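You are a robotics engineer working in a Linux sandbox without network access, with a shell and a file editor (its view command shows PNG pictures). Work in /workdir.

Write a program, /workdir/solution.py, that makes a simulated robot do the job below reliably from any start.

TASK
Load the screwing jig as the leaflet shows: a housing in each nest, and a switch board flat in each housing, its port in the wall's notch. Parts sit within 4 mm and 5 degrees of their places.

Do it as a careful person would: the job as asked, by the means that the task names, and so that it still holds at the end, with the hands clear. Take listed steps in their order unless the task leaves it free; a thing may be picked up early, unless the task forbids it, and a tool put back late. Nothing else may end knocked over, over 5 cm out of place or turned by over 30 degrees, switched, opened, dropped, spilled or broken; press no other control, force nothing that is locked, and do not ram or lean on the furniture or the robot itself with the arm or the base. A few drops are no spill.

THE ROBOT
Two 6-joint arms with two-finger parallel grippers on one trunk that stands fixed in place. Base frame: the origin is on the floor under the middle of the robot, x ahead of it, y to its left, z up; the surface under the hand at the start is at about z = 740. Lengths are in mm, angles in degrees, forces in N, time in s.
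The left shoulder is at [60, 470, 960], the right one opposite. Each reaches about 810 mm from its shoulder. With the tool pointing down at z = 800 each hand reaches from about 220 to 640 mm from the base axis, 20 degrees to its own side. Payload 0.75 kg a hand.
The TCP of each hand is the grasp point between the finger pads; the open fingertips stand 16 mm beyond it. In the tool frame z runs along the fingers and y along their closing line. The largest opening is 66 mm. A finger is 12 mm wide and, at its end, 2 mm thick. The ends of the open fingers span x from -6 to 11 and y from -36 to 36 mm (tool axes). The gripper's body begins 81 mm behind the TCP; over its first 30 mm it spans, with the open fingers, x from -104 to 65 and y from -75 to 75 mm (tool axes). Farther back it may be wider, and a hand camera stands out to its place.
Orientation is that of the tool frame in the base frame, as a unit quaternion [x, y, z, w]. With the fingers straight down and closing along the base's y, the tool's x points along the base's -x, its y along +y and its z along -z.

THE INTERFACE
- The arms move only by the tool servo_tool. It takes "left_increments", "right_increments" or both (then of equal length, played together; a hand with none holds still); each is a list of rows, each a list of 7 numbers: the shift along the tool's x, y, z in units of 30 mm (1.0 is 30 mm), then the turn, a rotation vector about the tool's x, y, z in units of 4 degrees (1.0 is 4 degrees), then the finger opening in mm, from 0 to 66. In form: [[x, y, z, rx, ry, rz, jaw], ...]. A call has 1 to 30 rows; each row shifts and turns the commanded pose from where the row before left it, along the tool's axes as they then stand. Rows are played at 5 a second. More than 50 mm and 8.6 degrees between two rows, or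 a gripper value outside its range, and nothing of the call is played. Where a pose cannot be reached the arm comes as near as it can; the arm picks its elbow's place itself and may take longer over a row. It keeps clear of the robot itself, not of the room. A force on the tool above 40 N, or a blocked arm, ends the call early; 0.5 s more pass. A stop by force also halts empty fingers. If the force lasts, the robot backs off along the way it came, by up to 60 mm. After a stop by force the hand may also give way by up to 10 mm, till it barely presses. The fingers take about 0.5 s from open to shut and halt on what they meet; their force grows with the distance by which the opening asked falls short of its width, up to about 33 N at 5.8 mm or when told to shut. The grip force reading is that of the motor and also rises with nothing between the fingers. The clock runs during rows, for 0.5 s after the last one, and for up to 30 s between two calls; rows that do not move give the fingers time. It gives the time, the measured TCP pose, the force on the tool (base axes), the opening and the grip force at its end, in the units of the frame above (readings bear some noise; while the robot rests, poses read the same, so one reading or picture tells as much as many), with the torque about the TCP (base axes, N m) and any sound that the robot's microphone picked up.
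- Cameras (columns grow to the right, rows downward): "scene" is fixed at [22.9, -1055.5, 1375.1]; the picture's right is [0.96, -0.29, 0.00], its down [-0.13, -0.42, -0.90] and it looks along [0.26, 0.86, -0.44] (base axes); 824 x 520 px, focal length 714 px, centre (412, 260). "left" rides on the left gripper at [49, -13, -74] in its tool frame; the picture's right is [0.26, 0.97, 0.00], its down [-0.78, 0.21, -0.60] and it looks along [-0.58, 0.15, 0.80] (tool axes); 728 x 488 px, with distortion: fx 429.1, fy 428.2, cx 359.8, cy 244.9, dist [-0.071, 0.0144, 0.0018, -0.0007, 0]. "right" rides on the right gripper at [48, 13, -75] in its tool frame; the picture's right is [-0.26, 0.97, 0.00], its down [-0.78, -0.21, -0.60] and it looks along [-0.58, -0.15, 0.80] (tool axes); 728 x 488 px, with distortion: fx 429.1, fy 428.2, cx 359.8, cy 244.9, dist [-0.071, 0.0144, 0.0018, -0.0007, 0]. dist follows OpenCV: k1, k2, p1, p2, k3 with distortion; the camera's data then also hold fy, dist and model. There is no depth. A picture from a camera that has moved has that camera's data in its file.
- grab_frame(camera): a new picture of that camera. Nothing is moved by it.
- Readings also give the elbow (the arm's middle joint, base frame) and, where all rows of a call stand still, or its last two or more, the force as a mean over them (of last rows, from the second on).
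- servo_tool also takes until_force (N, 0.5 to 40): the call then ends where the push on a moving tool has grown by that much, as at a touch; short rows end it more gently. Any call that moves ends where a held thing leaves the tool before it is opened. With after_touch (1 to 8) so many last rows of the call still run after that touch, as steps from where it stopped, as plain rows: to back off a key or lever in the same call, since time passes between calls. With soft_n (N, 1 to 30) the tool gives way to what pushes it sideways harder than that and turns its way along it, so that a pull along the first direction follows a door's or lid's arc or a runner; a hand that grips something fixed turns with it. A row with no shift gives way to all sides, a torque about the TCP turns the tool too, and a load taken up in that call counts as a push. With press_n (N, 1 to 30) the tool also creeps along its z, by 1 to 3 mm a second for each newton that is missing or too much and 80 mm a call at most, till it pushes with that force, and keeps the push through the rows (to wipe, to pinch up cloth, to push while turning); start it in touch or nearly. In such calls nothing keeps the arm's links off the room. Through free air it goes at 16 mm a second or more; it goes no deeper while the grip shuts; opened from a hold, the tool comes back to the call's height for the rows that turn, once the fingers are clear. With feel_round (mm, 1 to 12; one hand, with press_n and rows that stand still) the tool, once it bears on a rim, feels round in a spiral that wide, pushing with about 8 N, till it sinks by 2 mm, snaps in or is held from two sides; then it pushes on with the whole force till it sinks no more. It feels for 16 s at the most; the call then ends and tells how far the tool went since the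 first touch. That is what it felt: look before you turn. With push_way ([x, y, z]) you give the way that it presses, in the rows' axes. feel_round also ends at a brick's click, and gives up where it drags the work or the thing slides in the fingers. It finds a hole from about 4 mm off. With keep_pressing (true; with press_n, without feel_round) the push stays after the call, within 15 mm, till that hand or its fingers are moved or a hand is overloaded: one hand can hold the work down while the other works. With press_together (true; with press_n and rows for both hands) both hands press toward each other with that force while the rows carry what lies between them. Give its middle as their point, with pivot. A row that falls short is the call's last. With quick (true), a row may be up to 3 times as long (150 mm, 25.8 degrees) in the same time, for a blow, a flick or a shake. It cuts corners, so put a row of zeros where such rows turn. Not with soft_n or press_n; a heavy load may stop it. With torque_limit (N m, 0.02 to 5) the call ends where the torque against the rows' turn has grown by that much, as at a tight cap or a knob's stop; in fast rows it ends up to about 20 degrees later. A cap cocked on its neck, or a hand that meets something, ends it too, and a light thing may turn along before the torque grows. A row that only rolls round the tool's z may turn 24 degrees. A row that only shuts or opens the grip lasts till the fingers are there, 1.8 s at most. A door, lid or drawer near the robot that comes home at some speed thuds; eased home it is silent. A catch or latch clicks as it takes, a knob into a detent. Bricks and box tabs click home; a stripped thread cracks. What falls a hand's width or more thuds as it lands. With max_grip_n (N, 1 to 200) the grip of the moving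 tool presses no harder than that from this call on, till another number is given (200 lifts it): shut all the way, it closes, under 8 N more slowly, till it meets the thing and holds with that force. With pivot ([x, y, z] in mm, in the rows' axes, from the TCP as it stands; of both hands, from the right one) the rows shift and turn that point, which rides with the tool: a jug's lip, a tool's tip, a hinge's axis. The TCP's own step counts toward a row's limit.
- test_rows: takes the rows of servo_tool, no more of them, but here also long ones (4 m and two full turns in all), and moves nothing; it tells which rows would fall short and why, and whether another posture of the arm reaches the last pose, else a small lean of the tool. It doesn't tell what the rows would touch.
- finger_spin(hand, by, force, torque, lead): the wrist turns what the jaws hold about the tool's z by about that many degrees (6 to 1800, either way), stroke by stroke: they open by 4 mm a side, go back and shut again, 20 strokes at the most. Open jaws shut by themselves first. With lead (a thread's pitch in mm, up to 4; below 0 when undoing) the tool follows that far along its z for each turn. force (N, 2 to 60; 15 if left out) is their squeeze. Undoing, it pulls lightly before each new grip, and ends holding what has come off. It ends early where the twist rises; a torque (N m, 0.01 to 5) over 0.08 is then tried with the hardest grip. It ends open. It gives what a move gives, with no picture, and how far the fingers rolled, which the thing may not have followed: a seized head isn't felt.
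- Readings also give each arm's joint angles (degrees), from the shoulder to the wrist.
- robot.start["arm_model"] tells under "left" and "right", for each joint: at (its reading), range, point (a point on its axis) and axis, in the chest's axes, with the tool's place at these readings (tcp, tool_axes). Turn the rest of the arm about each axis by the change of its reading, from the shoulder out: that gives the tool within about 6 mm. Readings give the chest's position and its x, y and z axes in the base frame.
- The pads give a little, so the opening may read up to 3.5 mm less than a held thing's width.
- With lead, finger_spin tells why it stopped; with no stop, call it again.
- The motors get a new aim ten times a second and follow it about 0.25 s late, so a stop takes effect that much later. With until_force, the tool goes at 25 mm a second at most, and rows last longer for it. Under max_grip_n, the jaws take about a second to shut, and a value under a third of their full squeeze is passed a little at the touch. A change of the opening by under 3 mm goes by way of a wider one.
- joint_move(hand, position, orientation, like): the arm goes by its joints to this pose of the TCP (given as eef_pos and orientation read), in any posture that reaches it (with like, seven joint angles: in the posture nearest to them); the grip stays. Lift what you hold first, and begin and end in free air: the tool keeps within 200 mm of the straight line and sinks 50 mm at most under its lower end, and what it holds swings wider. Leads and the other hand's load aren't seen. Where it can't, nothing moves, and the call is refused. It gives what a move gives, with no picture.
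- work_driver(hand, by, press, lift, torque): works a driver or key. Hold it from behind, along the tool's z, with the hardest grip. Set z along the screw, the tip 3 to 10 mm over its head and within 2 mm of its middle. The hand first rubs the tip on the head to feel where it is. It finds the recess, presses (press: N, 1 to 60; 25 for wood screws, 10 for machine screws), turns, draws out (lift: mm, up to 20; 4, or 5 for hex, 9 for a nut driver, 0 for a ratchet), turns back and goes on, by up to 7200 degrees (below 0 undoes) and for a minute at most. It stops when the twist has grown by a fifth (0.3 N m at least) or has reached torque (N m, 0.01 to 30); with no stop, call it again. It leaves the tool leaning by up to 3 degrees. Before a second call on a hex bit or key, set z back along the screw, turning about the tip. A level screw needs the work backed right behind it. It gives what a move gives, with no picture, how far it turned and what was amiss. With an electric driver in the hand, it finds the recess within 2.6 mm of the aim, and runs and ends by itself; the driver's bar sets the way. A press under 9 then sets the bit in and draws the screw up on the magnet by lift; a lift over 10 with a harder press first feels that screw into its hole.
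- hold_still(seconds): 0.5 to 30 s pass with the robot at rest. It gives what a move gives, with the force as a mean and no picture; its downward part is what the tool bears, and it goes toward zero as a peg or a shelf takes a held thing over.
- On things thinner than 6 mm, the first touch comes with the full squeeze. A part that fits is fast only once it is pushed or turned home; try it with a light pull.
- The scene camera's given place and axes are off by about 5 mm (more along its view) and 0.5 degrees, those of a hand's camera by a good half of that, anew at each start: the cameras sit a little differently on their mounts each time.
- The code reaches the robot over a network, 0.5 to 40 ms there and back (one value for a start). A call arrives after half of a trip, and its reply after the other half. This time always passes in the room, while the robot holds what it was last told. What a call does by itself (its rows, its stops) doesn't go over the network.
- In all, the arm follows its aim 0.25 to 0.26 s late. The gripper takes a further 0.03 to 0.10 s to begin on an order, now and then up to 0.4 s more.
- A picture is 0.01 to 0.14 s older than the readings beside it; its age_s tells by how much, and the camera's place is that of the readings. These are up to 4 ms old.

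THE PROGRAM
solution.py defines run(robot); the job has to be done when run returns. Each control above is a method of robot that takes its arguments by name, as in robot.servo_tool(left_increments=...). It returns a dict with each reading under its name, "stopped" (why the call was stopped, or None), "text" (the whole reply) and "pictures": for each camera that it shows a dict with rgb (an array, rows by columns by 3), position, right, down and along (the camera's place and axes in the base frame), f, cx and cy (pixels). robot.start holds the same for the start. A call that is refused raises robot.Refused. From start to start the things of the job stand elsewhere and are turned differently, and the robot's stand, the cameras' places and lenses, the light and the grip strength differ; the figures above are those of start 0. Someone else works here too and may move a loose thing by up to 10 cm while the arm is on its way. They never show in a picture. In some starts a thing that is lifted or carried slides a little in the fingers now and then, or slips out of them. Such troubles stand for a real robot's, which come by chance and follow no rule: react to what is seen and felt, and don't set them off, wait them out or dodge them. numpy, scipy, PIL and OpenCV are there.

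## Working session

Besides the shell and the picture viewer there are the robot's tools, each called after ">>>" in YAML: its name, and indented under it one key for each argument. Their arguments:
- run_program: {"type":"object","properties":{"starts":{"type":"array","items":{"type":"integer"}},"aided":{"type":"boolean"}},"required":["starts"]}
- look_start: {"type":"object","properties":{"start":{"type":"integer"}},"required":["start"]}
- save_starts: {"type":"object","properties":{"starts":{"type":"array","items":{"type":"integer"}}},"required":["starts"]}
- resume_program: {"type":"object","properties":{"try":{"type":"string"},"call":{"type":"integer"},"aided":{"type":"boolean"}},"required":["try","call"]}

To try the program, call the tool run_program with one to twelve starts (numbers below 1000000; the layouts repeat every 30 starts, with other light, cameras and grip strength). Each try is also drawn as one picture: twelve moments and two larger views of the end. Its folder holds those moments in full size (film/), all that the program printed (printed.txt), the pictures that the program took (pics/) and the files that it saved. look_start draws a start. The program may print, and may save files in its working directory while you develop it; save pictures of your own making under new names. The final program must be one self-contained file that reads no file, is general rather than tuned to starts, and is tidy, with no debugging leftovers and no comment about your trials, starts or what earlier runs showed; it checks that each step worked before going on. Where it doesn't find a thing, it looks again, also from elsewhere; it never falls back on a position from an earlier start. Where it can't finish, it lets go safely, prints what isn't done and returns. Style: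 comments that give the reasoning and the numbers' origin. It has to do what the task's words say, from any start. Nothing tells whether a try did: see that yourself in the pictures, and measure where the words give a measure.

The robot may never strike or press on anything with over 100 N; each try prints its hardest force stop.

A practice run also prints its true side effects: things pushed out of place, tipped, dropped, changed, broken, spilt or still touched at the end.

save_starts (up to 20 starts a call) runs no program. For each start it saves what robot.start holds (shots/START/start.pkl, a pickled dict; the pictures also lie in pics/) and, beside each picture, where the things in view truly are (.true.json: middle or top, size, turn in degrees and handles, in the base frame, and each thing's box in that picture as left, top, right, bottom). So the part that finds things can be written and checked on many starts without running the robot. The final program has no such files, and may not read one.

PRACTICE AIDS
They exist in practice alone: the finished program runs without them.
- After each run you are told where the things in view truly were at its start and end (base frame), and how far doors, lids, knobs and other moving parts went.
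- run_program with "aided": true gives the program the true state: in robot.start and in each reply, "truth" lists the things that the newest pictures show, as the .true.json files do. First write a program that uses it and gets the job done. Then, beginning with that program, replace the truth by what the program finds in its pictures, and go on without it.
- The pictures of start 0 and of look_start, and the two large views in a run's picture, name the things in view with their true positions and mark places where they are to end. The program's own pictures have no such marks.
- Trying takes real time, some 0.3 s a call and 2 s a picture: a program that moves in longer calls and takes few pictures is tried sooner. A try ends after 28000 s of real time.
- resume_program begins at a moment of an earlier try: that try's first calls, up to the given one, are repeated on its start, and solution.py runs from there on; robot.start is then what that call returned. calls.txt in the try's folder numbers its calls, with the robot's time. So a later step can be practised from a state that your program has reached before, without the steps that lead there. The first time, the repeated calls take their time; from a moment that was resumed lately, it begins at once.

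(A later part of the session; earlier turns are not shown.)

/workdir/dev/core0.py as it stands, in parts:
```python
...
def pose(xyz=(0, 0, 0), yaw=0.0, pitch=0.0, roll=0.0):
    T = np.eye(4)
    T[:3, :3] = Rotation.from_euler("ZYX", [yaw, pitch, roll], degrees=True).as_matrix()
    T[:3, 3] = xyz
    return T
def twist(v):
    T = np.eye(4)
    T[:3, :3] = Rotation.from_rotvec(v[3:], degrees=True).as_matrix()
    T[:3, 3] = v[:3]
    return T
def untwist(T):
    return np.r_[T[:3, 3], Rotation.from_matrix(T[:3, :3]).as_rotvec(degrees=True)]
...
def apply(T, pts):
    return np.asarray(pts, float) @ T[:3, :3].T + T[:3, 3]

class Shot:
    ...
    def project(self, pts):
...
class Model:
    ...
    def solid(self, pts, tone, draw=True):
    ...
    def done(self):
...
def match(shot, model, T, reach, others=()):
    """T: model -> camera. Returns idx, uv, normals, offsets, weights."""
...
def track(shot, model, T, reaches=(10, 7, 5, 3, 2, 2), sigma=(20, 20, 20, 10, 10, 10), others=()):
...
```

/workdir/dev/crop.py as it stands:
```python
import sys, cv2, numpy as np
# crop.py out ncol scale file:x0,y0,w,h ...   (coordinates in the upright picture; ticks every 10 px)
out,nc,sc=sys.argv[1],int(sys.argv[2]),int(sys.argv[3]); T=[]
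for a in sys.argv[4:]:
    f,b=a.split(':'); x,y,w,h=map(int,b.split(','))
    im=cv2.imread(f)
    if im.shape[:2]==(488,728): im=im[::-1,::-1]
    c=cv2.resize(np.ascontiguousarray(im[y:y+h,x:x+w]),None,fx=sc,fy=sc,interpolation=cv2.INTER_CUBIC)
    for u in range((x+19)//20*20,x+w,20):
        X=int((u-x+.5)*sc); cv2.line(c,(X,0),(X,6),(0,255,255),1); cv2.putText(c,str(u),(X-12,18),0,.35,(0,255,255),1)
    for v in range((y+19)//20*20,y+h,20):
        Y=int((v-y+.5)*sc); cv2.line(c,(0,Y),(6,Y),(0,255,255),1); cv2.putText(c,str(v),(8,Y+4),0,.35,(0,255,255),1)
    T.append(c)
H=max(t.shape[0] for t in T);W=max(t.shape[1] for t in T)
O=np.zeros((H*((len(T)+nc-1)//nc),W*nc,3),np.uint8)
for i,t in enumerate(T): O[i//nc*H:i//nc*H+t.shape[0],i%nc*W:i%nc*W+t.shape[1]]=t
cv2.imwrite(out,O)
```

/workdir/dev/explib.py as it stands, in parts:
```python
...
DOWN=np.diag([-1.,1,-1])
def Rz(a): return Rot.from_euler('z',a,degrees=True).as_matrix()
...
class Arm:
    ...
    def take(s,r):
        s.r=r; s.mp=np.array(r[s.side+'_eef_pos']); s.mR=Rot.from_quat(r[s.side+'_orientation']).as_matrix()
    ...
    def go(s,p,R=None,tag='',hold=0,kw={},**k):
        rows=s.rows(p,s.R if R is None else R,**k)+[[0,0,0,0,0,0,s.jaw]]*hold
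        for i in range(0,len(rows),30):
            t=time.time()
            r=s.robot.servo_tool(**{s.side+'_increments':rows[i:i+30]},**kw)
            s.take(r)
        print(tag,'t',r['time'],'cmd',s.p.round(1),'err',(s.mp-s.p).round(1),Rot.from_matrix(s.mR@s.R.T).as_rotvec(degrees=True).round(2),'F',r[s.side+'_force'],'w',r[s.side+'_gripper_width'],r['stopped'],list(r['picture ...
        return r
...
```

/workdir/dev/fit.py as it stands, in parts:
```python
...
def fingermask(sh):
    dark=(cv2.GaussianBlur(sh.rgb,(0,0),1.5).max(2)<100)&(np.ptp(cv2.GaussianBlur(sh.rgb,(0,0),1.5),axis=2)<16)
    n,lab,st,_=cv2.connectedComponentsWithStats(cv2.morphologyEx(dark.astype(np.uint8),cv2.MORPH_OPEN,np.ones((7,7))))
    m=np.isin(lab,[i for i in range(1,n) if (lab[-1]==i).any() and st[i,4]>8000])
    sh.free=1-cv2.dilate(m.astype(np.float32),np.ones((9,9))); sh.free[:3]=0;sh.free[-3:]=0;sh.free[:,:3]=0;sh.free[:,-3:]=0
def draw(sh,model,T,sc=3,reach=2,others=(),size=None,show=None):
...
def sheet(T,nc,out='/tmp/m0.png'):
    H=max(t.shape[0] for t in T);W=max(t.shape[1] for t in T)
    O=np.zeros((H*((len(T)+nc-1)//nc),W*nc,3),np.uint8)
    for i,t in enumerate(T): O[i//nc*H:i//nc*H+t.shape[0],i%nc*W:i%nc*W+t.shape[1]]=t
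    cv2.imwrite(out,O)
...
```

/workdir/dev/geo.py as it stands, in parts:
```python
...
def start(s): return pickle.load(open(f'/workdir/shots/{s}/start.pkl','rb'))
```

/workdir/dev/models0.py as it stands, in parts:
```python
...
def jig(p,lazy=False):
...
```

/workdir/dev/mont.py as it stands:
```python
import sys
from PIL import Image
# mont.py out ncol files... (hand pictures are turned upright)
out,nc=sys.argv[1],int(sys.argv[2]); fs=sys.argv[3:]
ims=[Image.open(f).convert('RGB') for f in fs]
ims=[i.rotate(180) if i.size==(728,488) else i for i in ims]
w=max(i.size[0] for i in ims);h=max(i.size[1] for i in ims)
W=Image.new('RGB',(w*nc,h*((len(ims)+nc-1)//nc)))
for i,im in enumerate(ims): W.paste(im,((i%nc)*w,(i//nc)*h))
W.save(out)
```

```bash
cd /workdir; python3 -c "
import pickle
from PIL import Image
L=pickle.load(open('runs/006_start1/log.pkl','rb'))
import os; os.makedirs('v3',exist_ok=True)
for i,l in enumerate(L):
    Image.fromarray(l['pic']['rgb']).save(f'v3/{i}.png')
print([(l['tag'],l['r'][l['side']+'_gripper_width']) for l in L[:13]])
"; cd v3; python3 ../dev/mont.py /tmp/m0.png 2 0.png 2.png 4.png 5.png 10.png 12.png
cd ../dev; cat > an3.py <<'EOF'
from fit import *
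np.set_printoptions(suppress=True,linewidth=200)
L=pickle.load(open('/workdir/runs/006_start1/log.pkl','rb'))[12:]
par,_=pickle.load(open('j_fit.pkl','rb')); J=jig(par)
prev=None
for l in L:
    sh=Shot(l['pic']); fingermask(sh)
    if prev is None:
        c=[track(sh,J,inv(sh.cam)@pose((375+dx,-129+dy,750+dz)),(20,14,10,7,5,3,2)) for dx in (-8,0,8) for dy in (-8,0,8) for dz in (-5,5)]
        T,q,n=max(c,key=lambda c:c[1])
    else: T,q,n=track(sh,J,inv(sh.cam)@prev)
    prev=sh.cam@T
    tool=np.eye(4); tool[:3,:3]=Rotation.from_quat(l['r']['right_orientation']).as_matrix(); tool[:3,3]=l['r']['right_eef_pos']
    if l is L[0]: ct=inv(sh.cam)@tool; W0=prev
    true=pose((375,-129,750))@inv(T)@ct; read=sh.cam@ct
    print(l['tag'],l['cmd'][0],'read-cmd',(read[:3,3]-l['cmd'][0]).round(2),'true-read',(true[:3,3]-read[:3,3]).round(2),untwist(true@inv(read))[3:].round(2),round(q,2),n)
EOF
python3 an3.py
```

```text
[('fl 66', 65.9), ('fl 50', 49.9), ('fl 40', 40.0), ('fl 25', 25.0), ('fl 10', 9.9), ('fl 0', 0.0), ('fr 66', 65.9), ('fr 50', 49.9), ('fr 40', 40.0), ('fr 25', 25.0), ('fr 10', 9.9), ('fr 0', 0.0), ('s', 30.1)]
s [ 365. -310.  795.] read-cmd [2.1 0.7 5. ] true-read [-0.45  1.53 -5.06] [-0.03 -1.36  0.64] 0.87 173
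s [ 367. -310.  795.] read-cmd [-0.62  0.23  3.33] true-read [-0.59  1.62 -4.71] [-0.08 -1.4   0.6 ] 0.87 164
s [ 369. -310.  795.] read-cmd [-2.61  0.22  1.6 ] true-read [-1.07  1.35 -4.36] [-0.21 -1.38  0.57] 0.89 158
s [ 371. -310.  795.] read-cmd [-2.41  1.43  1.91] true-read [-0.88  1.52 -4.75] [-0.13 -1.4   0.55] 0.87 167
s [ 369. -310.  795.] read-cmd [-0.29  1.44  1.92] true-read [-0.83  1.69 -4.92] [-0.09 -1.41  0.56] 0.89 160
s [ 367. -310.  795.] read-cmd [1.64 1.64 1.43] true-read [-0.86  1.54 -4.92] [-0.08 -1.39  0.58] 0.9 159
s [ 365. -310.  795.] read-cmd [1.57 1.17 0.47] true-read [-1.24  0.98 -4.39] [-0.21 -1.37  0.52] 0.85 155
s [ 363. -310.  795.] read-cmd [ 0.65  0.91 -1.  ] true-read [-1.16  1.15 -3.79] [-0.25 -1.34  0.52] 0.88 146
s [ 361. -310.  795.] read-cmd [ 0.69  0.57 -2.03] true-read [-0.85  1.41 -4.09] [-0.19 -1.32  0.58] 0.93 136
s [ 359. -310.  795.] read-cmd [ 0.84  0.67 -2.02] true-read [-1.09  1.48 -4.27] [-0.19 -1.43  0.58] 0.92 131
s [ 361. -310.  795.] read-cmd [-1.26  0.67 -2.02] true-read [-1.36  1.37 -3.95] [-0.27 -1.49  0.5 ] 0.9 131
s [ 363. -310.  795.] read-cmd [-3.62  0.8  -1.79] true-read [-1.32  1.12 -4.24] [-0.24 -1.46  0.52] 0.89 127
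s [ 365. -310.  795.] read-cmd [-3.6   1.92 -0.2 ] true-read [-0.96  1.1  -4.06] [-0.24 -1.33  0.5 ] 0.93 138
s [ 365. -308.  795.] read-cmd [-3.43 -0.04  0.24] true-read [-0.9   1.09 -4.2 ] [-0.23 -1.33  0.54] 0.93 141
s [ 365. -306.  795.] read-cmd [-2.12 -1.38  0.92] true-read [-0.73  1.18 -4.49] [-0.12 -1.28  0.61] 0.93 150
s [ 365. -304.  795.] read-cmd [-2.88 -1.89  0.82] true-read [-1.12  1.07 -3.78] [-0.26 -1.4   0.49] 0.9 143
s [ 365. -306.  795.] read-cmd [-2.66  0.22  0.83] true-read [-1.16  1.07 -3.74] [-0.25 -1.37  0.5 ] 0.91 143
s [ 365. -308.  795.] read-cmd [-1.77  2.53  0.94] true-read [-1.38  1.16 -3.97] [-0.22 -1.41  0.51] 0.9 146
s [ 365. -310.  795.] read-cmd [-1.26  4.32  0.99] true-read [-0.79  0.98 -4.4 ] [-0.11 -1.3   0.63] 0.93 150
s [ 365. -312.  795.] read-cmd [-0.47  4.64  1.11] true-read [-1.11  0.99 -4.25] [-0.2  -1.35  0.56] 0.9 152
s [ 365. -314.  795.] read-cmd [0.43 4.82 0.9 ] true-read [-1.01  1.23 -4.42] [-0.13 -1.35  0.6 ] 0.91 153
s [ 365. -316.  795.] read-cmd [-0.21  4.31  0.28] true-read [-0.88  1.36 -4.42] [-0.15 -1.32  0.61] 0.93 148
s [ 365. -314.  795.] read-cmd [-0.03  2.36  0.22] true-read [-1.09  1.32 -4.23] [-0.19 -1.33  0.56] 0.88 156
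s [ 365. -312.  795.] read-cmd [-0.13  0.36  0.22] true-read [-0.95  1.35 -4.29] [-0.17 -1.34  0.58] 0.91 146
s [ 365. -310.  795.] read-cmd [-0.52 -1.42  0.28] true-read [-0.83  1.26 -4.35] [-0.14 -1.29  0.62] 0.91 151
s [ 365. -310.  797.] read-cmd [-2.19 -0.73 -1.63] true-read [-1.02  1.19 -4.22] [-0.2  -1.35  0.57] 0.92 140
s [ 365. -310.  799.] read-cmd [-2.46 -0.9  -3.5 ] true-read [-1.12  1.21 -4.21] [-0.2  -1.34  0.58] 0.89 139
s [ 365. -310.  801.] read-cmd [-3.06 -0.84 -3.04] true-read [-1.03  0.92 -4.01] [-0.25 -1.39  0.54] 0.93 151
s [ 365. -310.  803.] read-cmd [-2.93 -0.99 -1.41] true-read [-0.86  1.3  -4.21] [-0.23 -1.38  0.52] 0.89 165
s [ 365. -310.  805.] read-cmd [-2.91 -0.89 -1.71] true-read [-0.99  1.11 -4.33] [-0.24 -1.36  0.54] 0.92 169
s [ 365. -310.  803.] read-cmd [-2.57 -0.4   0.18] true-read [-1.03  0.91 -4.01] [-0.28 -1.36  0.48] 0.9 168
s [ 365. -310.  801.] read-cmd [-1.33  0.26  2.25] true-read [-0.63  1.18 -4.42] [-0.18 -1.37  0.55] 0.91 171
s [ 365. -310.  799.] read-cmd [-0.17  0.48  3.07] true-read [-1.13  1.43 -4.3 ] [-0.2  -1.37  0.51] 0.87 172
s [ 365. -310.  797.] read-cmd [-0.18  0.65  3.75] true-read [-0.76  1.43 -4.6 ] [-0.15 -1.36  0.58] 0.92 167
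s [ 365. -310.  795.] read-cmd [-0.06  0.84  2.42] true-read [-1.08  1.33 -4.06] [-0.24 -1.41  0.5 ] 0.87 156
d1 [ 365. -310.  800.] read-cmd [-2.01  3.57 -1.47] true-read [-1.05  0.97 -4.17] [-0.22 -1.34  0.52] 0.88 155
d2 [ 365. -310.  800.] read-cmd [-2.38  0.99 -1.95] true-read [-0.89  0.87 -4.17] [-0.25 -1.34  0.52] 0.92 152
c [ 365. -310.  800.] read-cmd [-2.11  1.78 -1.63] true-read [-0.83  1.29 -4.05] [-0.21 -1.35  0.55] 0.93 154
d1 [ 365. -310.  800.] read-cmd [1.53 1.77 2.67] true-read [-0.65  1.27 -4.86] [-0.09 -1.37  0.58] 0.89 175
d2 [ 365. -310.  800.] read-cmd [0.77 1.56 2.57] true-read [-1.06  1.25 -4.72] [-0.14 -1.33  0.55] 0.92 173
c [ 365. -310.  800.] read-cmd [-0.42  3.07  1.55] true-read [-0.62  1.3  -4.59] [-0.11 -1.4   0.57] 0.92 168
d1 [ 365. -310.  800.] read-cmd [1.33 2.82 2.98] true-read [-0.81  1.19 -4.62] [-0.13 -1.33  0.55] 0.89 174
d2 [ 365. -310.  800.] read-cmd [-0.74  1.33  2.29] true-read [-0.89  1.19 -4.41] [-0.16 -1.37  0.56] 0.9 173
c [ 365. -310.  800.] read-cmd [-0.26  2.28  0.37] true-read [-1.18  1.38 -4.43] [-0.18 -1.38  0.54] 0.9 162
```

View /tmp/m0.png

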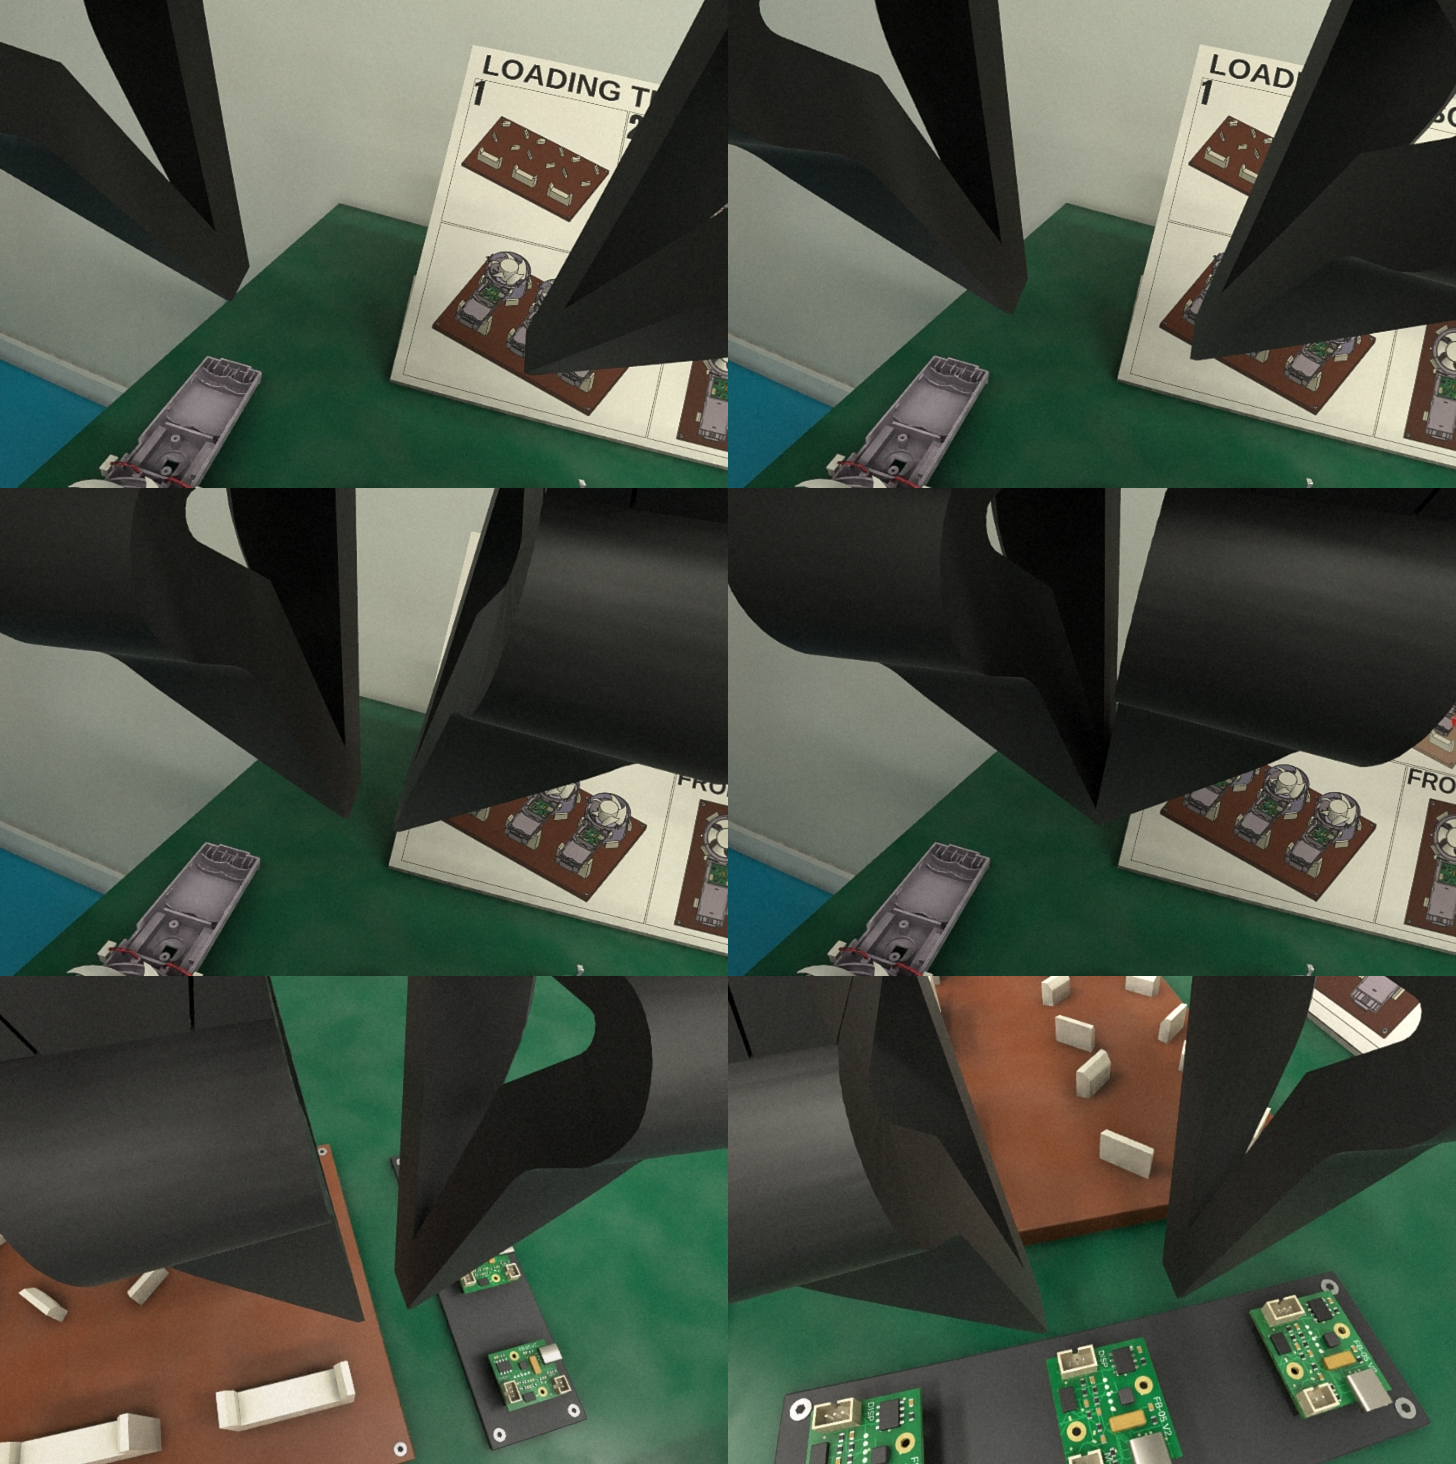

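```bash
cd /workdir/v3; python3 ../dev/crop.py /tmp/m0.png 3 3 2.png:210,190,170,150 4.png:290,200,170,150 10.png:300,220,170,150 12.png:230,230,170,150 12.png:400,190,170,150 2.png:430,230,170,150; cd ../dev; python3 -c "
from fit import *
np.set_printoptions(suppress=True,linewidth=200)
for s in (0,1,2,3):
  d=pickle.load(open(f'../shots/{s}/start.pkl','rb'))
  for side in ('left','right'):
    sh=Shot(d['pictures'][side]); tool=np.eye(4); tool[:3,:3]=Rotation.from_quat(d[side+'_orientation']).as_matrix(); tool[:3,3]=d[side+'_eef_pos']
    print(s,side,untwist(inv(tool)@sh.cam).round(2),sh.f,sh.c,sh.dist)
"
```

```text
0 left [ 48.57 -13.4  -74.25 -31.18 -23.96  72.46] [429.1 428.2] [359.8 244.9] [-0.071   0.0144  0.0018 -0.0007  0.    ]
0 right [ 48.93  12.76 -73.85 -25.58 -33.34 100.91] [429.1 428.2] [359.8 244.9] [-0.071   0.0144  0.0018 -0.0007  0.    ]
1 left [ 48.63 -13.19 -74.74 -31.05 -24.1   72.32] [429.1 428.2] [359.8 244.9] [-0.071   0.0144  0.0018 -0.0007  0.    ]
1 right [ 48.73  13.2  -74.   -25.56 -33.47 100.78] [429.1 428.2] [359.8 244.9] [-0.071   0.0144  0.0018 -0.0007  0.    ]
2 left [ 48.4  -12.84 -74.96 -31.2  -24.02  72.43] [429.1 428.2] [359.8 244.9] [-0.071   0.0144  0.0018 -0.0007  0.    ]
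2 right [ 48.19  13.15 -74.17 -25.7  -33.35 100.79] [429.1 428.2] [359.8 244.9] [-0.071   0.0144  0.0018 -0.0007  0.    ]
3 left [ 47.95 -12.99 -74.56 -31.2  -24.05  72.3 ] [429.1 428.2] [359.8 244.9] [-0.071   0.0144  0.0018 -0.0007  0.    ]
3 right [ 48.56  12.81 -73.89 -25.69 -33.4  100.73] [429.1 428.2] [359.8 244.9] [-0.071   0.0144  0.0018 -0.0007  0.    ]
```

View /tmp/m0.png

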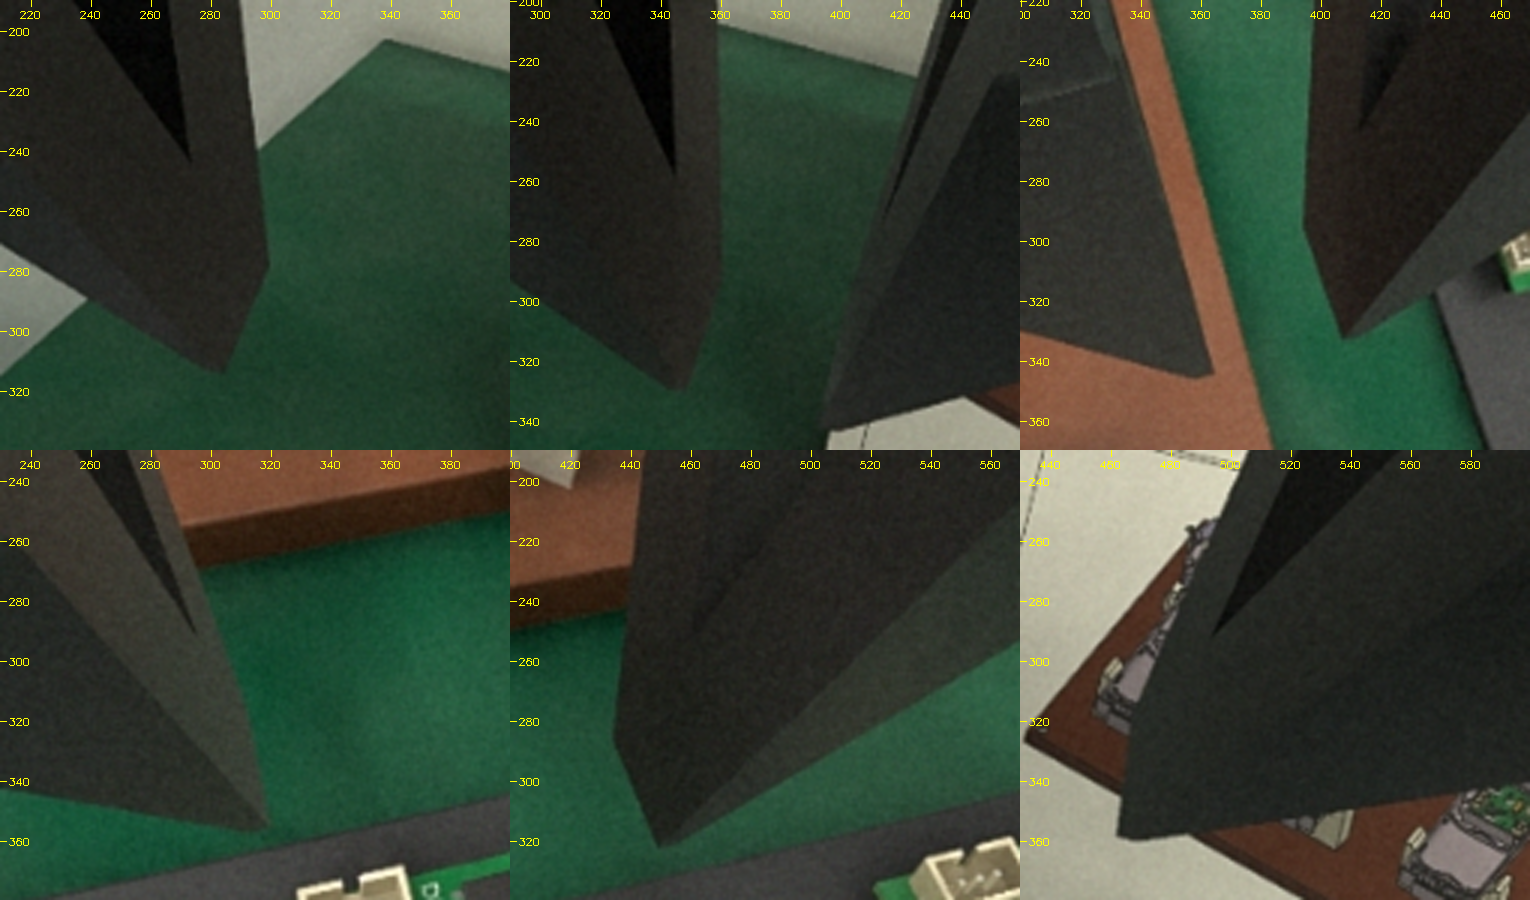

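```bash
cd /workdir/dev; cat > fitf.py <<'EOF'
from fit import *
np.set_printoptions(suppress=True,linewidth=200)
def toolT(d,side):
    tool=np.eye(4); tool[:3,:3]=Rotation.from_quat(d[side+'_orientation']).as_matrix(); tool[:3,3]=d[side+'_eef_pos']; return tool
FP=dict(xa=-5,xb=6,zt=16,t=1.5,xa2=-19,xb2=19,xo=19,t2=14,gap=0)
def fingers(p,w,lazy=False):
    p=type('P',(),p); m=Model(1.5,lazy)
    for s in (-1,1):
        h=w/2+p.gap
        m.solid(np.array([(p.xa,s*h,p.zt),(p.xb,s*h,p.zt),(p.xa,s*(h+p.t),p.zt),(p.xb,s*(h+p.t),p.zt),(p.xa2,s*h,-24),(p.xb2,s*h,-24),(p.xa2,s*(h+p.t2),-24),(p.xo,s*(h+p.t2),-24)]),(0,-1,0))
    m.done()
    if not lazy:
        k=m.P[:,2]>-14
        for a in 'a b frac edge P T n1 n2 inner tone width owner'.split(): setattr(m,a,getattr(m,a)[k])
    return m
if __name__=='__main__':
  D=[]
  for s in range(30):
    d=pickle.load(open(f'../shots/{s}/start.pkl','rb'))
    for side in ('left','right'):
        sh=Shot(d['pictures'][side]); D.append((sh,(s,side),66,inv(sh.cam)@toolT(d,side)))
  for l in pickle.load(open('/workdir/runs/006_start1/log.pkl','rb'))[:14]:
    sh=Shot(l['pic']); w=l['r'][l['side']+'_gripper_width']
    if w>5: D.append((sh,(1,l['side']),w,None))
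  sh,_,_,T=D[1]
  def bp(uv,y):
    n=cv2.undistortPoints(np.array([727-uv[0],487-uv[1]],float).reshape(1,1,2),np.array([[sh.f[0],0,sh.c[0]],[0,sh.f[1],sh.c[1]],[0,0,1]]),sh.dist).ravel(); C=inv(T); r=C[:3,:3]@np.r_[n,1]; return (C[:3,3]+r*(y-C[1,3])/r[1]).round(1)
  print([bp(u,33) for u in [(224,371),(222,330),(48,0)]],[bp(u,-33) for u in [(508,300),(492,266),(543,0)]])
  keys=list(dict.fromkeys(d[1] for d in D)); T0={d[1]:d[3] for d in D if d[3] is not None}; Ts=dict(T0); par=dict(FP); names=[k for k in par if k!='gap']
  for reach in (20,16,12,8,5,4,3,2,2):
    rows=[];offs=[];ws=[];n=len(names);N=n+6*len(keys); M={}
    for sh,key,w,_ in D:
        if w not in M:
            m=fingers(par,w); M[w]=(m,[(fingers({**par,k:par[k]+.01},w,True).V-m.V)*100 for k in names])
        model,dV=M[w]; T=Ts[key]; i=keys.index(key)
        idx,uv,nn,off,wt=match(sh,model,T,reach); P=model.P[idx]; J=np.zeros((len(idx),N),np.float32); f=model.frac[idx]
        for j,e in enumerate(np.eye(6)): J[:,n+6*i+j]=((sh.project(apply(twist(.01*e)@T,P))-uv)*nn).sum(1)*100
        for j,d in enumerate(dV): J[:,j]=((sh.project(apply(T,P+.01*(d[model.a[idx]]*(1-f)+d[model.b[idx]]*f)))-uv)*nn).sum(1)*100
        rows.append(J);offs.append(off);ws.append(wt)
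    J=np.vstack(rows);off=np.concatenate(offs);w0=np.concatenate(ws)
    pr=np.r_[np.full(n,.01),np.tile([1/4,1/4,1/4,10,10,10],len(keys))]; gone=np.r_[np.zeros(n),np.concatenate([untwist(Ts[k]@inv(T0[k])) for k in keys])]; x=np.zeros(N)
    for sc in np.geomspace(reach,max(.7,reach/4),5):
        w=w0/(1+((off-J@x)/sc)**2)**2; x=np.linalg.solve((J.T*w)@J+np.diag(pr),(J.T*w)@off-pr*gone)
    for j,k in enumerate(names): par[k]=float(par[k]+x[j])
    for i,k in enumerate(keys): Ts[k]=twist(x[n+6*i:n+6*i+6])@Ts[k]
    r=off-J@x; print(reach,((abs(r)<1)&(w0>.3)).mean().round(3),np.median(abs(r[w0>.3])).round(3),{k:round(v,2) for k,v in par.items()})
  E=np.array([untwist(Ts[k]@inv(T0[k])) for k in keys]); print(E[0::2].mean(0),E[1::2].mean(0),E.std(0),abs(E).max(0))
  sheet([draw(sh,fingers(par,w),Ts[key],size=700) for sh,key,w,_ in [D[0],D[1],D[64],D[69]]],2)
EOF
python3 fitf.py
```

```text
[array([12.7, 33. , 10.2]), array([ 2.8, 33. , 11.3]), array([ -3. ,  33. , -55.1])] [array([  9.5, -33. ,  17. ]), array([ -0.2, -33. ,  16.3]), array([-12.7, -33. , -43.2])]
20 0.512 0.645 {'xa': -1.73, 'xb': 7.75, 'zt': 17.58, 't': 2.07, 'xa2': -8.65, 'xb2': 14.39, 'xo': 16.89, 't2': 18.7, 'gap': 0}
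16 0.699 0.387 {'xa': -2.28, 'xb': 7.8, 'zt': 18.12, 't': 1.59, 'xa2': -9.37, 'xb2': -4.63, 'xo': 17.75, 't2': 14.68, 'gap': 0}
12 0.751 0.342 {'xa': -2.17, 'xb': 7.94, 'zt': 17.99, 't': 1.58, 'xa2': -9.13, 'xb2': -58.67, 'xo': 17.93, 't2': 14.66, 'gap': 0}
8 0.421 0.246 {'xa': 2.22, 'xb': 8.07, 'zt': 17.61, 't': 1.75, 'xa2': -50.8, 'xb2': -61.54, 'xo': 16.76, 't2': 18.81, 'gap': 0}
5 0.423 0.223 {'xa': 0.99, 'xb': 8.08, 'zt': 17.44, 't': 1.83, 'xa2': -72.89, 'xb2': -60.92, 'xo': 16.6, 't2': 19.27, 'gap': 0}
4 0.413 0.202 {'xa': 0.29, 'xb': 8.11, 'zt': 17.32, 't': 1.83, 'xa2': -72.77, 'xb2': -70.54, 'xo': 16.57, 't2': 19.31, 'gap': 0}
3 0.404 0.168 {'xa': -0.62, 'xb': 8.18, 'zt': 17.13, 't': 1.8, 'xa2': -72.44, 'xb2': -73.34, 'xo': 16.65, 't2': 19.07, 'gap': 0}
2 0.401 0.147 {'xa': -1.1, 'xb': 8.24, 'zt': 16.96, 't': 1.79, 'xa2': -74.68, 'xb2': -72.82, 'xo': 16.69, 't2': 18.9, 'gap': 0}
2 0.398 0.137 {'xa': -1.03, 'xb': 8.33, 'zt': 16.7, 't': 1.79, 'xa2': -74.94, 'xb2': -75.57, 'xo': 16.74, 't2': 18.74, 'gap': 0}
[-0.56547937  0.06668002  0.43517976 -0.00570958 -0.06859118  0.14658197] [ 0.02694877 -0.19723908 -0.52730429 -0.01152321  0.01847013 -0.0749441 ] [1.53886104 1.60433869 3.09083403 0.13890392 0.11888901 0.33186409] [5.46038737 4.35251169 7.73850709 0.37873945 0.37499844 1.28345385]
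```

View /tmp/m0.png

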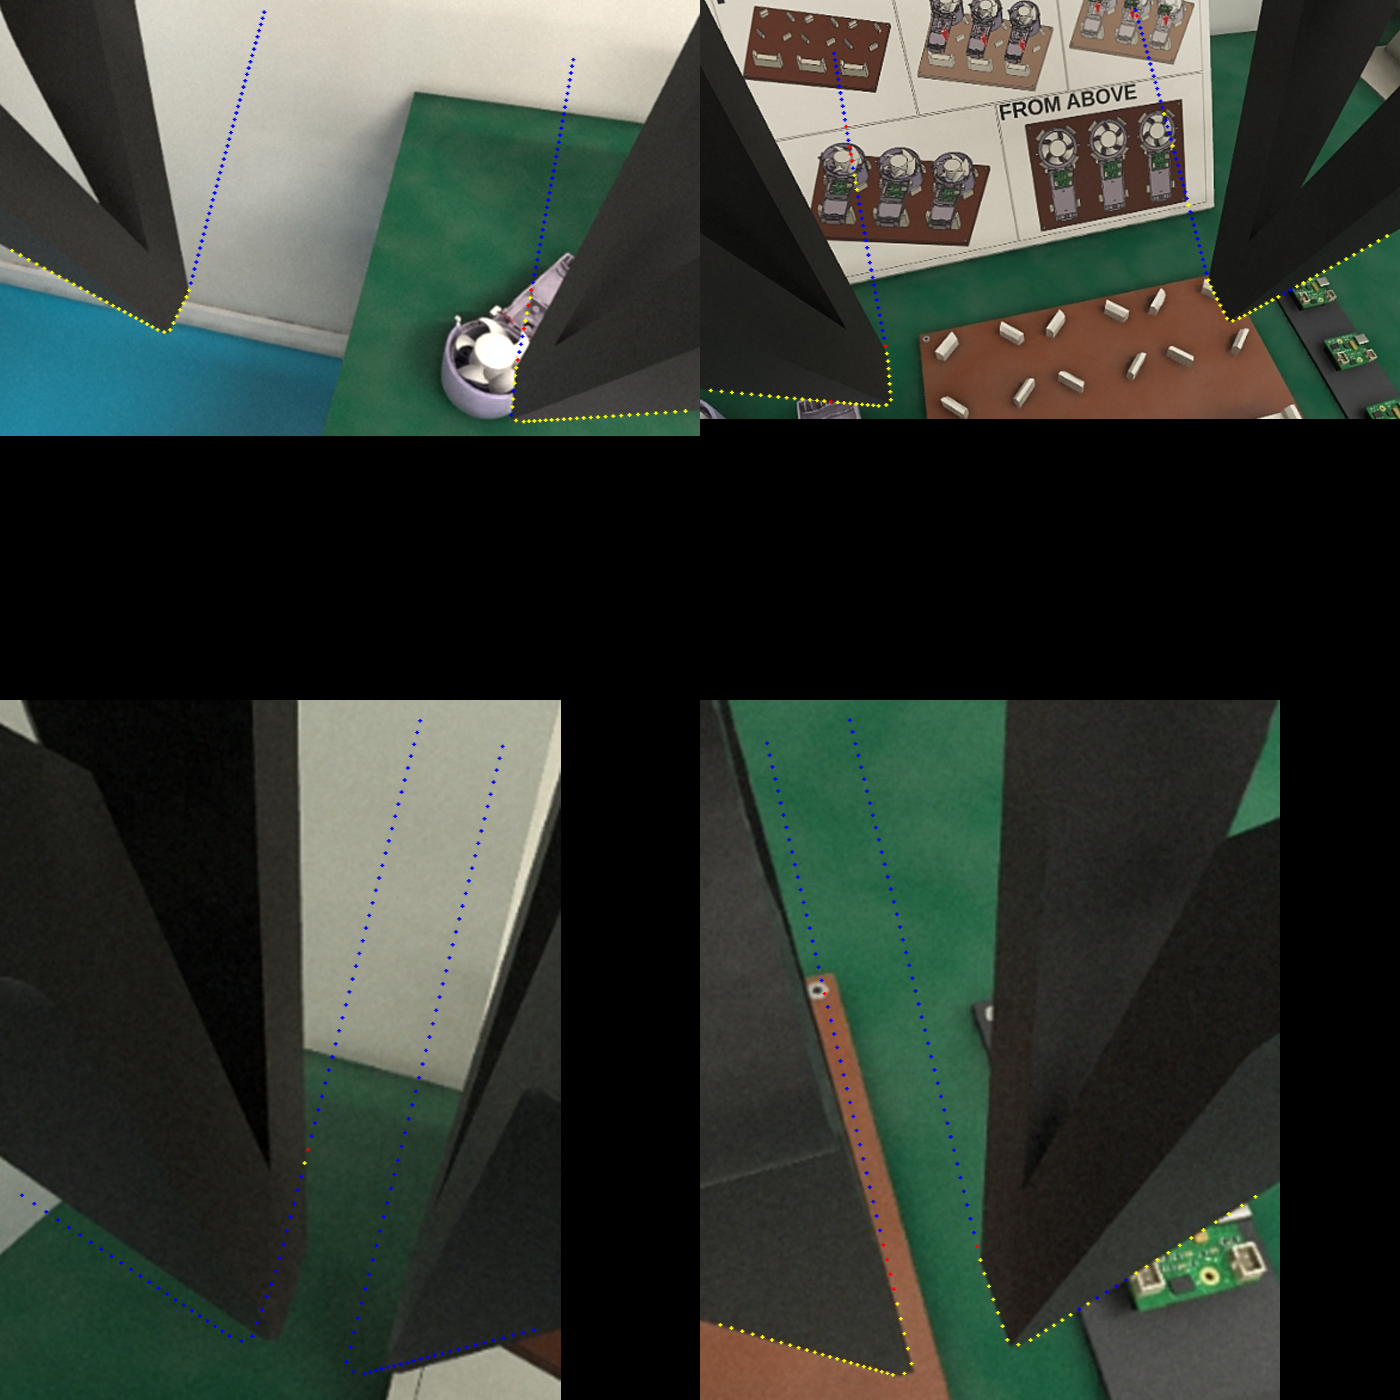

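```bash
cd /workdir/dev; sed -i 's/^FP=.*/FP=dict(xa=-2.2,xb=7.9,zt=16,t=1.6,xa2=-9.2,xo=17.9,t2=14.7,gap=0)/; s/p.xb2/p.xo/; s/pr=np.r_\[np.full(n,.01)/pr=np.r_[np.full(n,.3)/; s/for reach in (20,16,12,8,5,4,3,2,2)/for reach in (24,20,16,16,12,12,8,8,5,4,3,2,2)/' fitf.py; python3 fitf.py; python3 -c "
import cv2; cv2.imwrite('/tmp/m0.png',cv2.resize(cv2.imread('/tmp/m0.png'),None,fx=.7,fy=.7,interpolation=cv2.INTER_AREA))"
```

```text
[array([12.7, 33. , 10.2]), array([ 2.8, 33. , 11.3]), array([ -3. ,  33. , -55.1])] [array([  9.5, -33. ,  17. ]), array([ -0.2, -33. ,  16.3]), array([-12.7, -33. , -43.2])]
24 0.668 0.457 {'xa': -1.68, 'xb': 8.18, 'zt': 16.48, 't': 2.38, 'xa2': -8.63, 'xo': 17.86, 't2': 14.5, 'gap': 0}
20 0.772 0.35 {'xa': -1.63, 'xb': 8.39, 'zt': 16.55, 't': 1.69, 'xa2': -8.39, 'xo': 18.09, 't2': 14.01, 'gap': 0}
16 0.803 0.323 {'xa': -1.59, 'xb': 8.46, 'zt': 16.54, 't': 1.57, 'xa2': -8.34, 'xo': 18.02, 't2': 14.37, 'gap': 0}
16 0.811 0.324 {'xa': -1.57, 'xb': 8.47, 'zt': 16.56, 't': 1.6, 'xa2': -8.33, 'xo': 18.02, 't2': 14.44, 'gap': 0}
12 0.828 0.31 {'xa': -1.56, 'xb': 8.49, 'zt': 16.48, 't': 1.58, 'xa2': -8.34, 'xo': 18.03, 't2': 14.35, 'gap': 0}
12 0.829 0.305 {'xa': -1.55, 'xb': 8.5, 'zt': 16.45, 't': 1.57, 'xa2': -8.33, 'xo': 18.03, 't2': 14.36, 'gap': 0}
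8 0.834 0.291 {'xa': -1.51, 'xb': 8.53, 'zt': 16.36, 't': 1.54, 'xa2': -8.35, 'xo': 18.08, 't2': 14.2, 'gap': 0}
8 0.835 0.288 {'xa': -1.5, 'xb': 8.53, 'zt': 16.34, 't': 1.54, 'xa2': -8.36, 'xo': 18.08, 't2': 14.18, 'gap': 0}
5 0.824 0.27 {'xa': -1.42, 'xb': 8.6, 'zt': 16.18, 't': 1.48, 'xa2': -8.45, 'xo': 18.14, 't2': 14.0, 'gap': 0}
4 0.806 0.261 {'xa': -1.34, 'xb': 8.67, 'zt': 16.03, 't': 1.44, 'xa2': -8.57, 'xo': 18.08, 't2': 14.22, 'gap': 0}
3 0.787 0.222 {'xa': -1.2, 'xb': 8.76, 'zt': 15.79, 't': 1.43, 'xa2': -8.88, 'xo': 17.81, 't2': 15.19, 'gap': 0}
2 0.785 0.153 {'xa': -1.18, 'xb': 8.76, 'zt': 15.69, 't': 1.56, 'xa2': -9.25, 'xo': 17.31, 't2': 16.91, 'gap': 0}
2 0.786 0.138 {'xa': -1.2, 'xb': 8.73, 'zt': 15.67, 't': 1.62, 'xa2': -9.35, 'xo': 17.1, 't2': 17.57, 'gap': 0}
[-0.86609419  0.10660225  0.16044074 -0.00255061 -0.04827161  0.09903151] [ 0.33002265 -0.35732031 -0.34232353 -0.02344176 -0.07077979 -0.03495818] [1.56642799 1.65940234 3.14534694 0.13619378 0.15302011 0.26954262] [3.80139645 4.27268234 8.79217941 0.36645984 0.50312083 1.26350844]
```

View /tmp/m0.png

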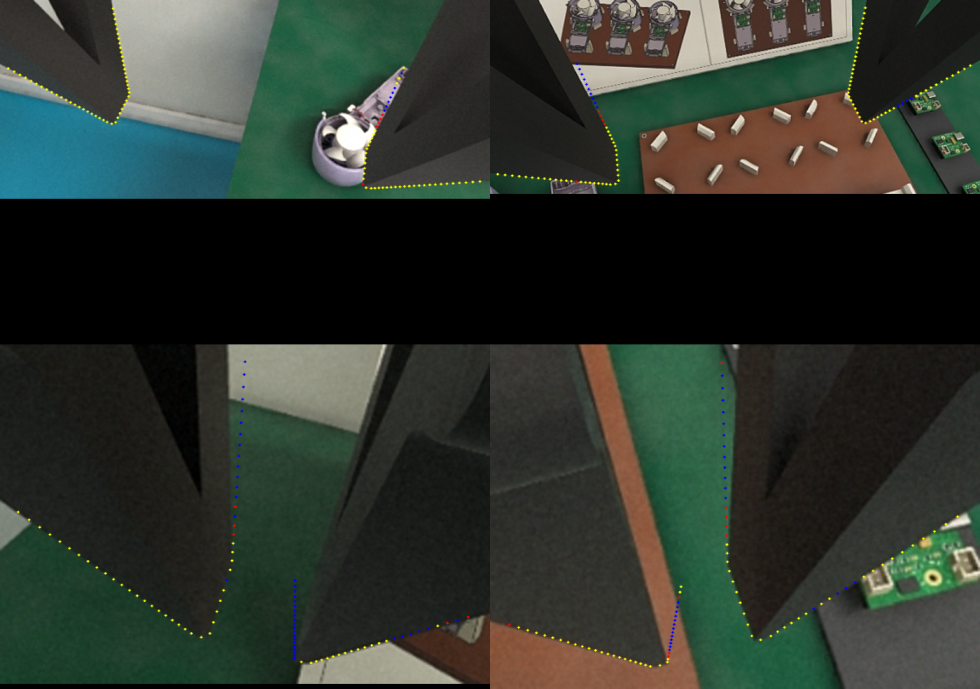

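```bash
cd /workdir/dev; python3 - <<'EOF'
s=open('fitf.py').read()
s=s.replace("FP=dict(xa=-2.2,xb=7.9,zt=16,t=1.6,xa2=-9.2,xo=17.9,t2=14.7,gap=0)","FP=dict(xa=-1.2,xb=8.7,zt=16,t=1.6,xa2=-9.2,xo=17.1,t2=17.5,gap=0,g2=4)")
s=s.replace("(p.xa2,s*h,-24),(p.xo,s*h,-24)","(p.xa2,s*(h+p.g2),-24),(p.xo,s*(h+p.g2),-24)").replace("if k!='gap'","if k!='zt'").replace("8,8,5,4,3,2,2","8,8,5,4,3,3,2,2,2,2,2,2").replace("print(reach,","reach<3 and print(reach,")
open('fitf.py','w').write(s)
EOF
python3 fitf.py; python3 -c "
import cv2; cv2.imwrite('/tmp/m0.png',cv2.resize(cv2.imread('/tmp/m0.png')[700:],None,fx=.7,fy=.7,interpolation=cv2.INTER_AREA))"
```

```text
[array([12.7, 33. , 10.2]), array([ 2.8, 33. , 11.3]), array([ -3. ,  33. , -55.1])] [array([  9.5, -33. ,  17. ]), array([ -0.2, -33. ,  16.3]), array([-12.7, -33. , -43.2])]
2 0.934 0.099 {'xa': -1.31, 'xb': 8.7, 'zt': 16, 't': 1.8, 'xa2': -15.1, 'xo': 16.83, 't2': 18.82, 'gap': 0.01, 'g2': 3.7}
2 0.935 0.099 {'xa': -1.31, 'xb': 8.7, 'zt': 16, 't': 1.79, 'xa2': -15.09, 'xo': 16.83, 't2': 18.82, 'gap': 0.01, 'g2': 3.7}
2 0.935 0.1 {'xa': -1.31, 'xb': 8.7, 'zt': 16, 't': 1.79, 'xa2': -15.09, 'xo': 16.83, 't2': 18.82, 'gap': 0.01, 'g2': 3.69}
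2 0.935 0.1 {'xa': -1.31, 'xb': 8.7, 'zt': 16, 't': 1.79, 'xa2': -15.09, 'xo': 16.83, 't2': 18.82, 'gap': 0.01, 'g2': 3.69}
2 0.936 0.1 {'xa': -1.31, 'xb': 8.7, 'zt': 16, 't': 1.79, 'xa2': -15.08, 'xo': 16.83, 't2': 18.82, 'gap': 0.01, 'g2': 3.69}
2 0.935 0.099 {'xa': -1.3, 'xb': 8.7, 'zt': 16, 't': 1.79, 'xa2': -15.09, 'xo': 16.83, 't2': 18.82, 'gap': 0.01, 'g2': 3.69}
[-0.69566674  0.29899839  0.06954793  0.0066154  -0.09811501  0.07406002] [ 0.05815301 -0.04992985 -0.74531918 -0.01721836  0.00324617 -0.01247786] [1.62037633 1.69916927 3.25802845 0.13475954 0.13164849 0.27805496] [3.93849623 4.57409798 8.03891551 0.37607658 0.44302885 1.39346915]
```

View /tmp/m0.png

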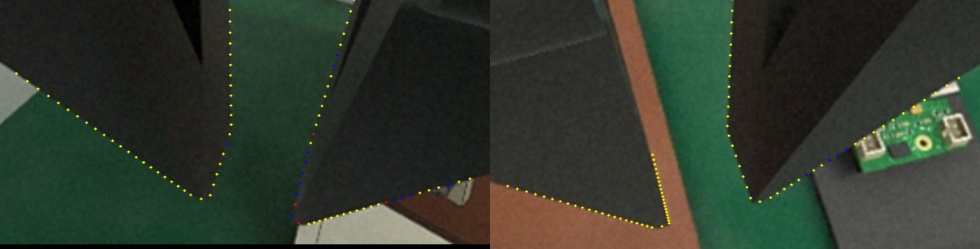

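```bash
cd /workdir
cat > dev/e4.py <<'EOF'
def land(a,c,pre,n,tag):
    rows=[]
    for p,k in pre: rows+=a.rows(c+np.array(p),a.R,n=k)
    rows+=a.rows(c,a.R,n=n)
    r=a.robot.servo_tool(**{a.side+'_increments':rows}); a.take(r)
    return np.r_[a.mp-a.p,Rot.from_matrix(a.mR@a.R.T).as_rotvec(degrees=True)]
def run(robot):
    np.set_printoptions(suppress=True,linewidth=200)
    a=Arm(robot,'right')
    rng=np.random.default_rng(0)
    for P in ([350,-130,850],[300,-320,850]):
        a.go(P,Rz(90)@DOWN,'r',jaw=10); P=np.array(P,float)
        u=P-[60,-470,0];u[2]=0;u/=np.linalg.norm(u); t=np.array([-u[1],u[0],0]); z=np.array([0,0,1.])
        for name,pre,n in [('v1',[(15*z,2)],1),('v3',[(15*z,2)],3),('lat1',[(15*z+12*t,2),(15*z,2)],1),('lat3',[(15*z+12*t,2),(15*z,2)],3),('lat8',[(15*z+12*t,2),(15*z,2)],8),('diag3',[(15*z+12*t,2)],3),('rad3',[(20*z+12*t-10*u,2),(12*z,2)],3)]:
            E=np.array([land(a,P+rng.uniform(-1,1,3),pre,n,name) for i in range(7)])
            print(name,'mean',E[1:].mean(0).round(2),'sd',E[1:].std(0).round(2),'first',E[0].round(1))
EOF
cat dev/explib.py dev/e4.py > solution.py
```

```text
(no output)
```

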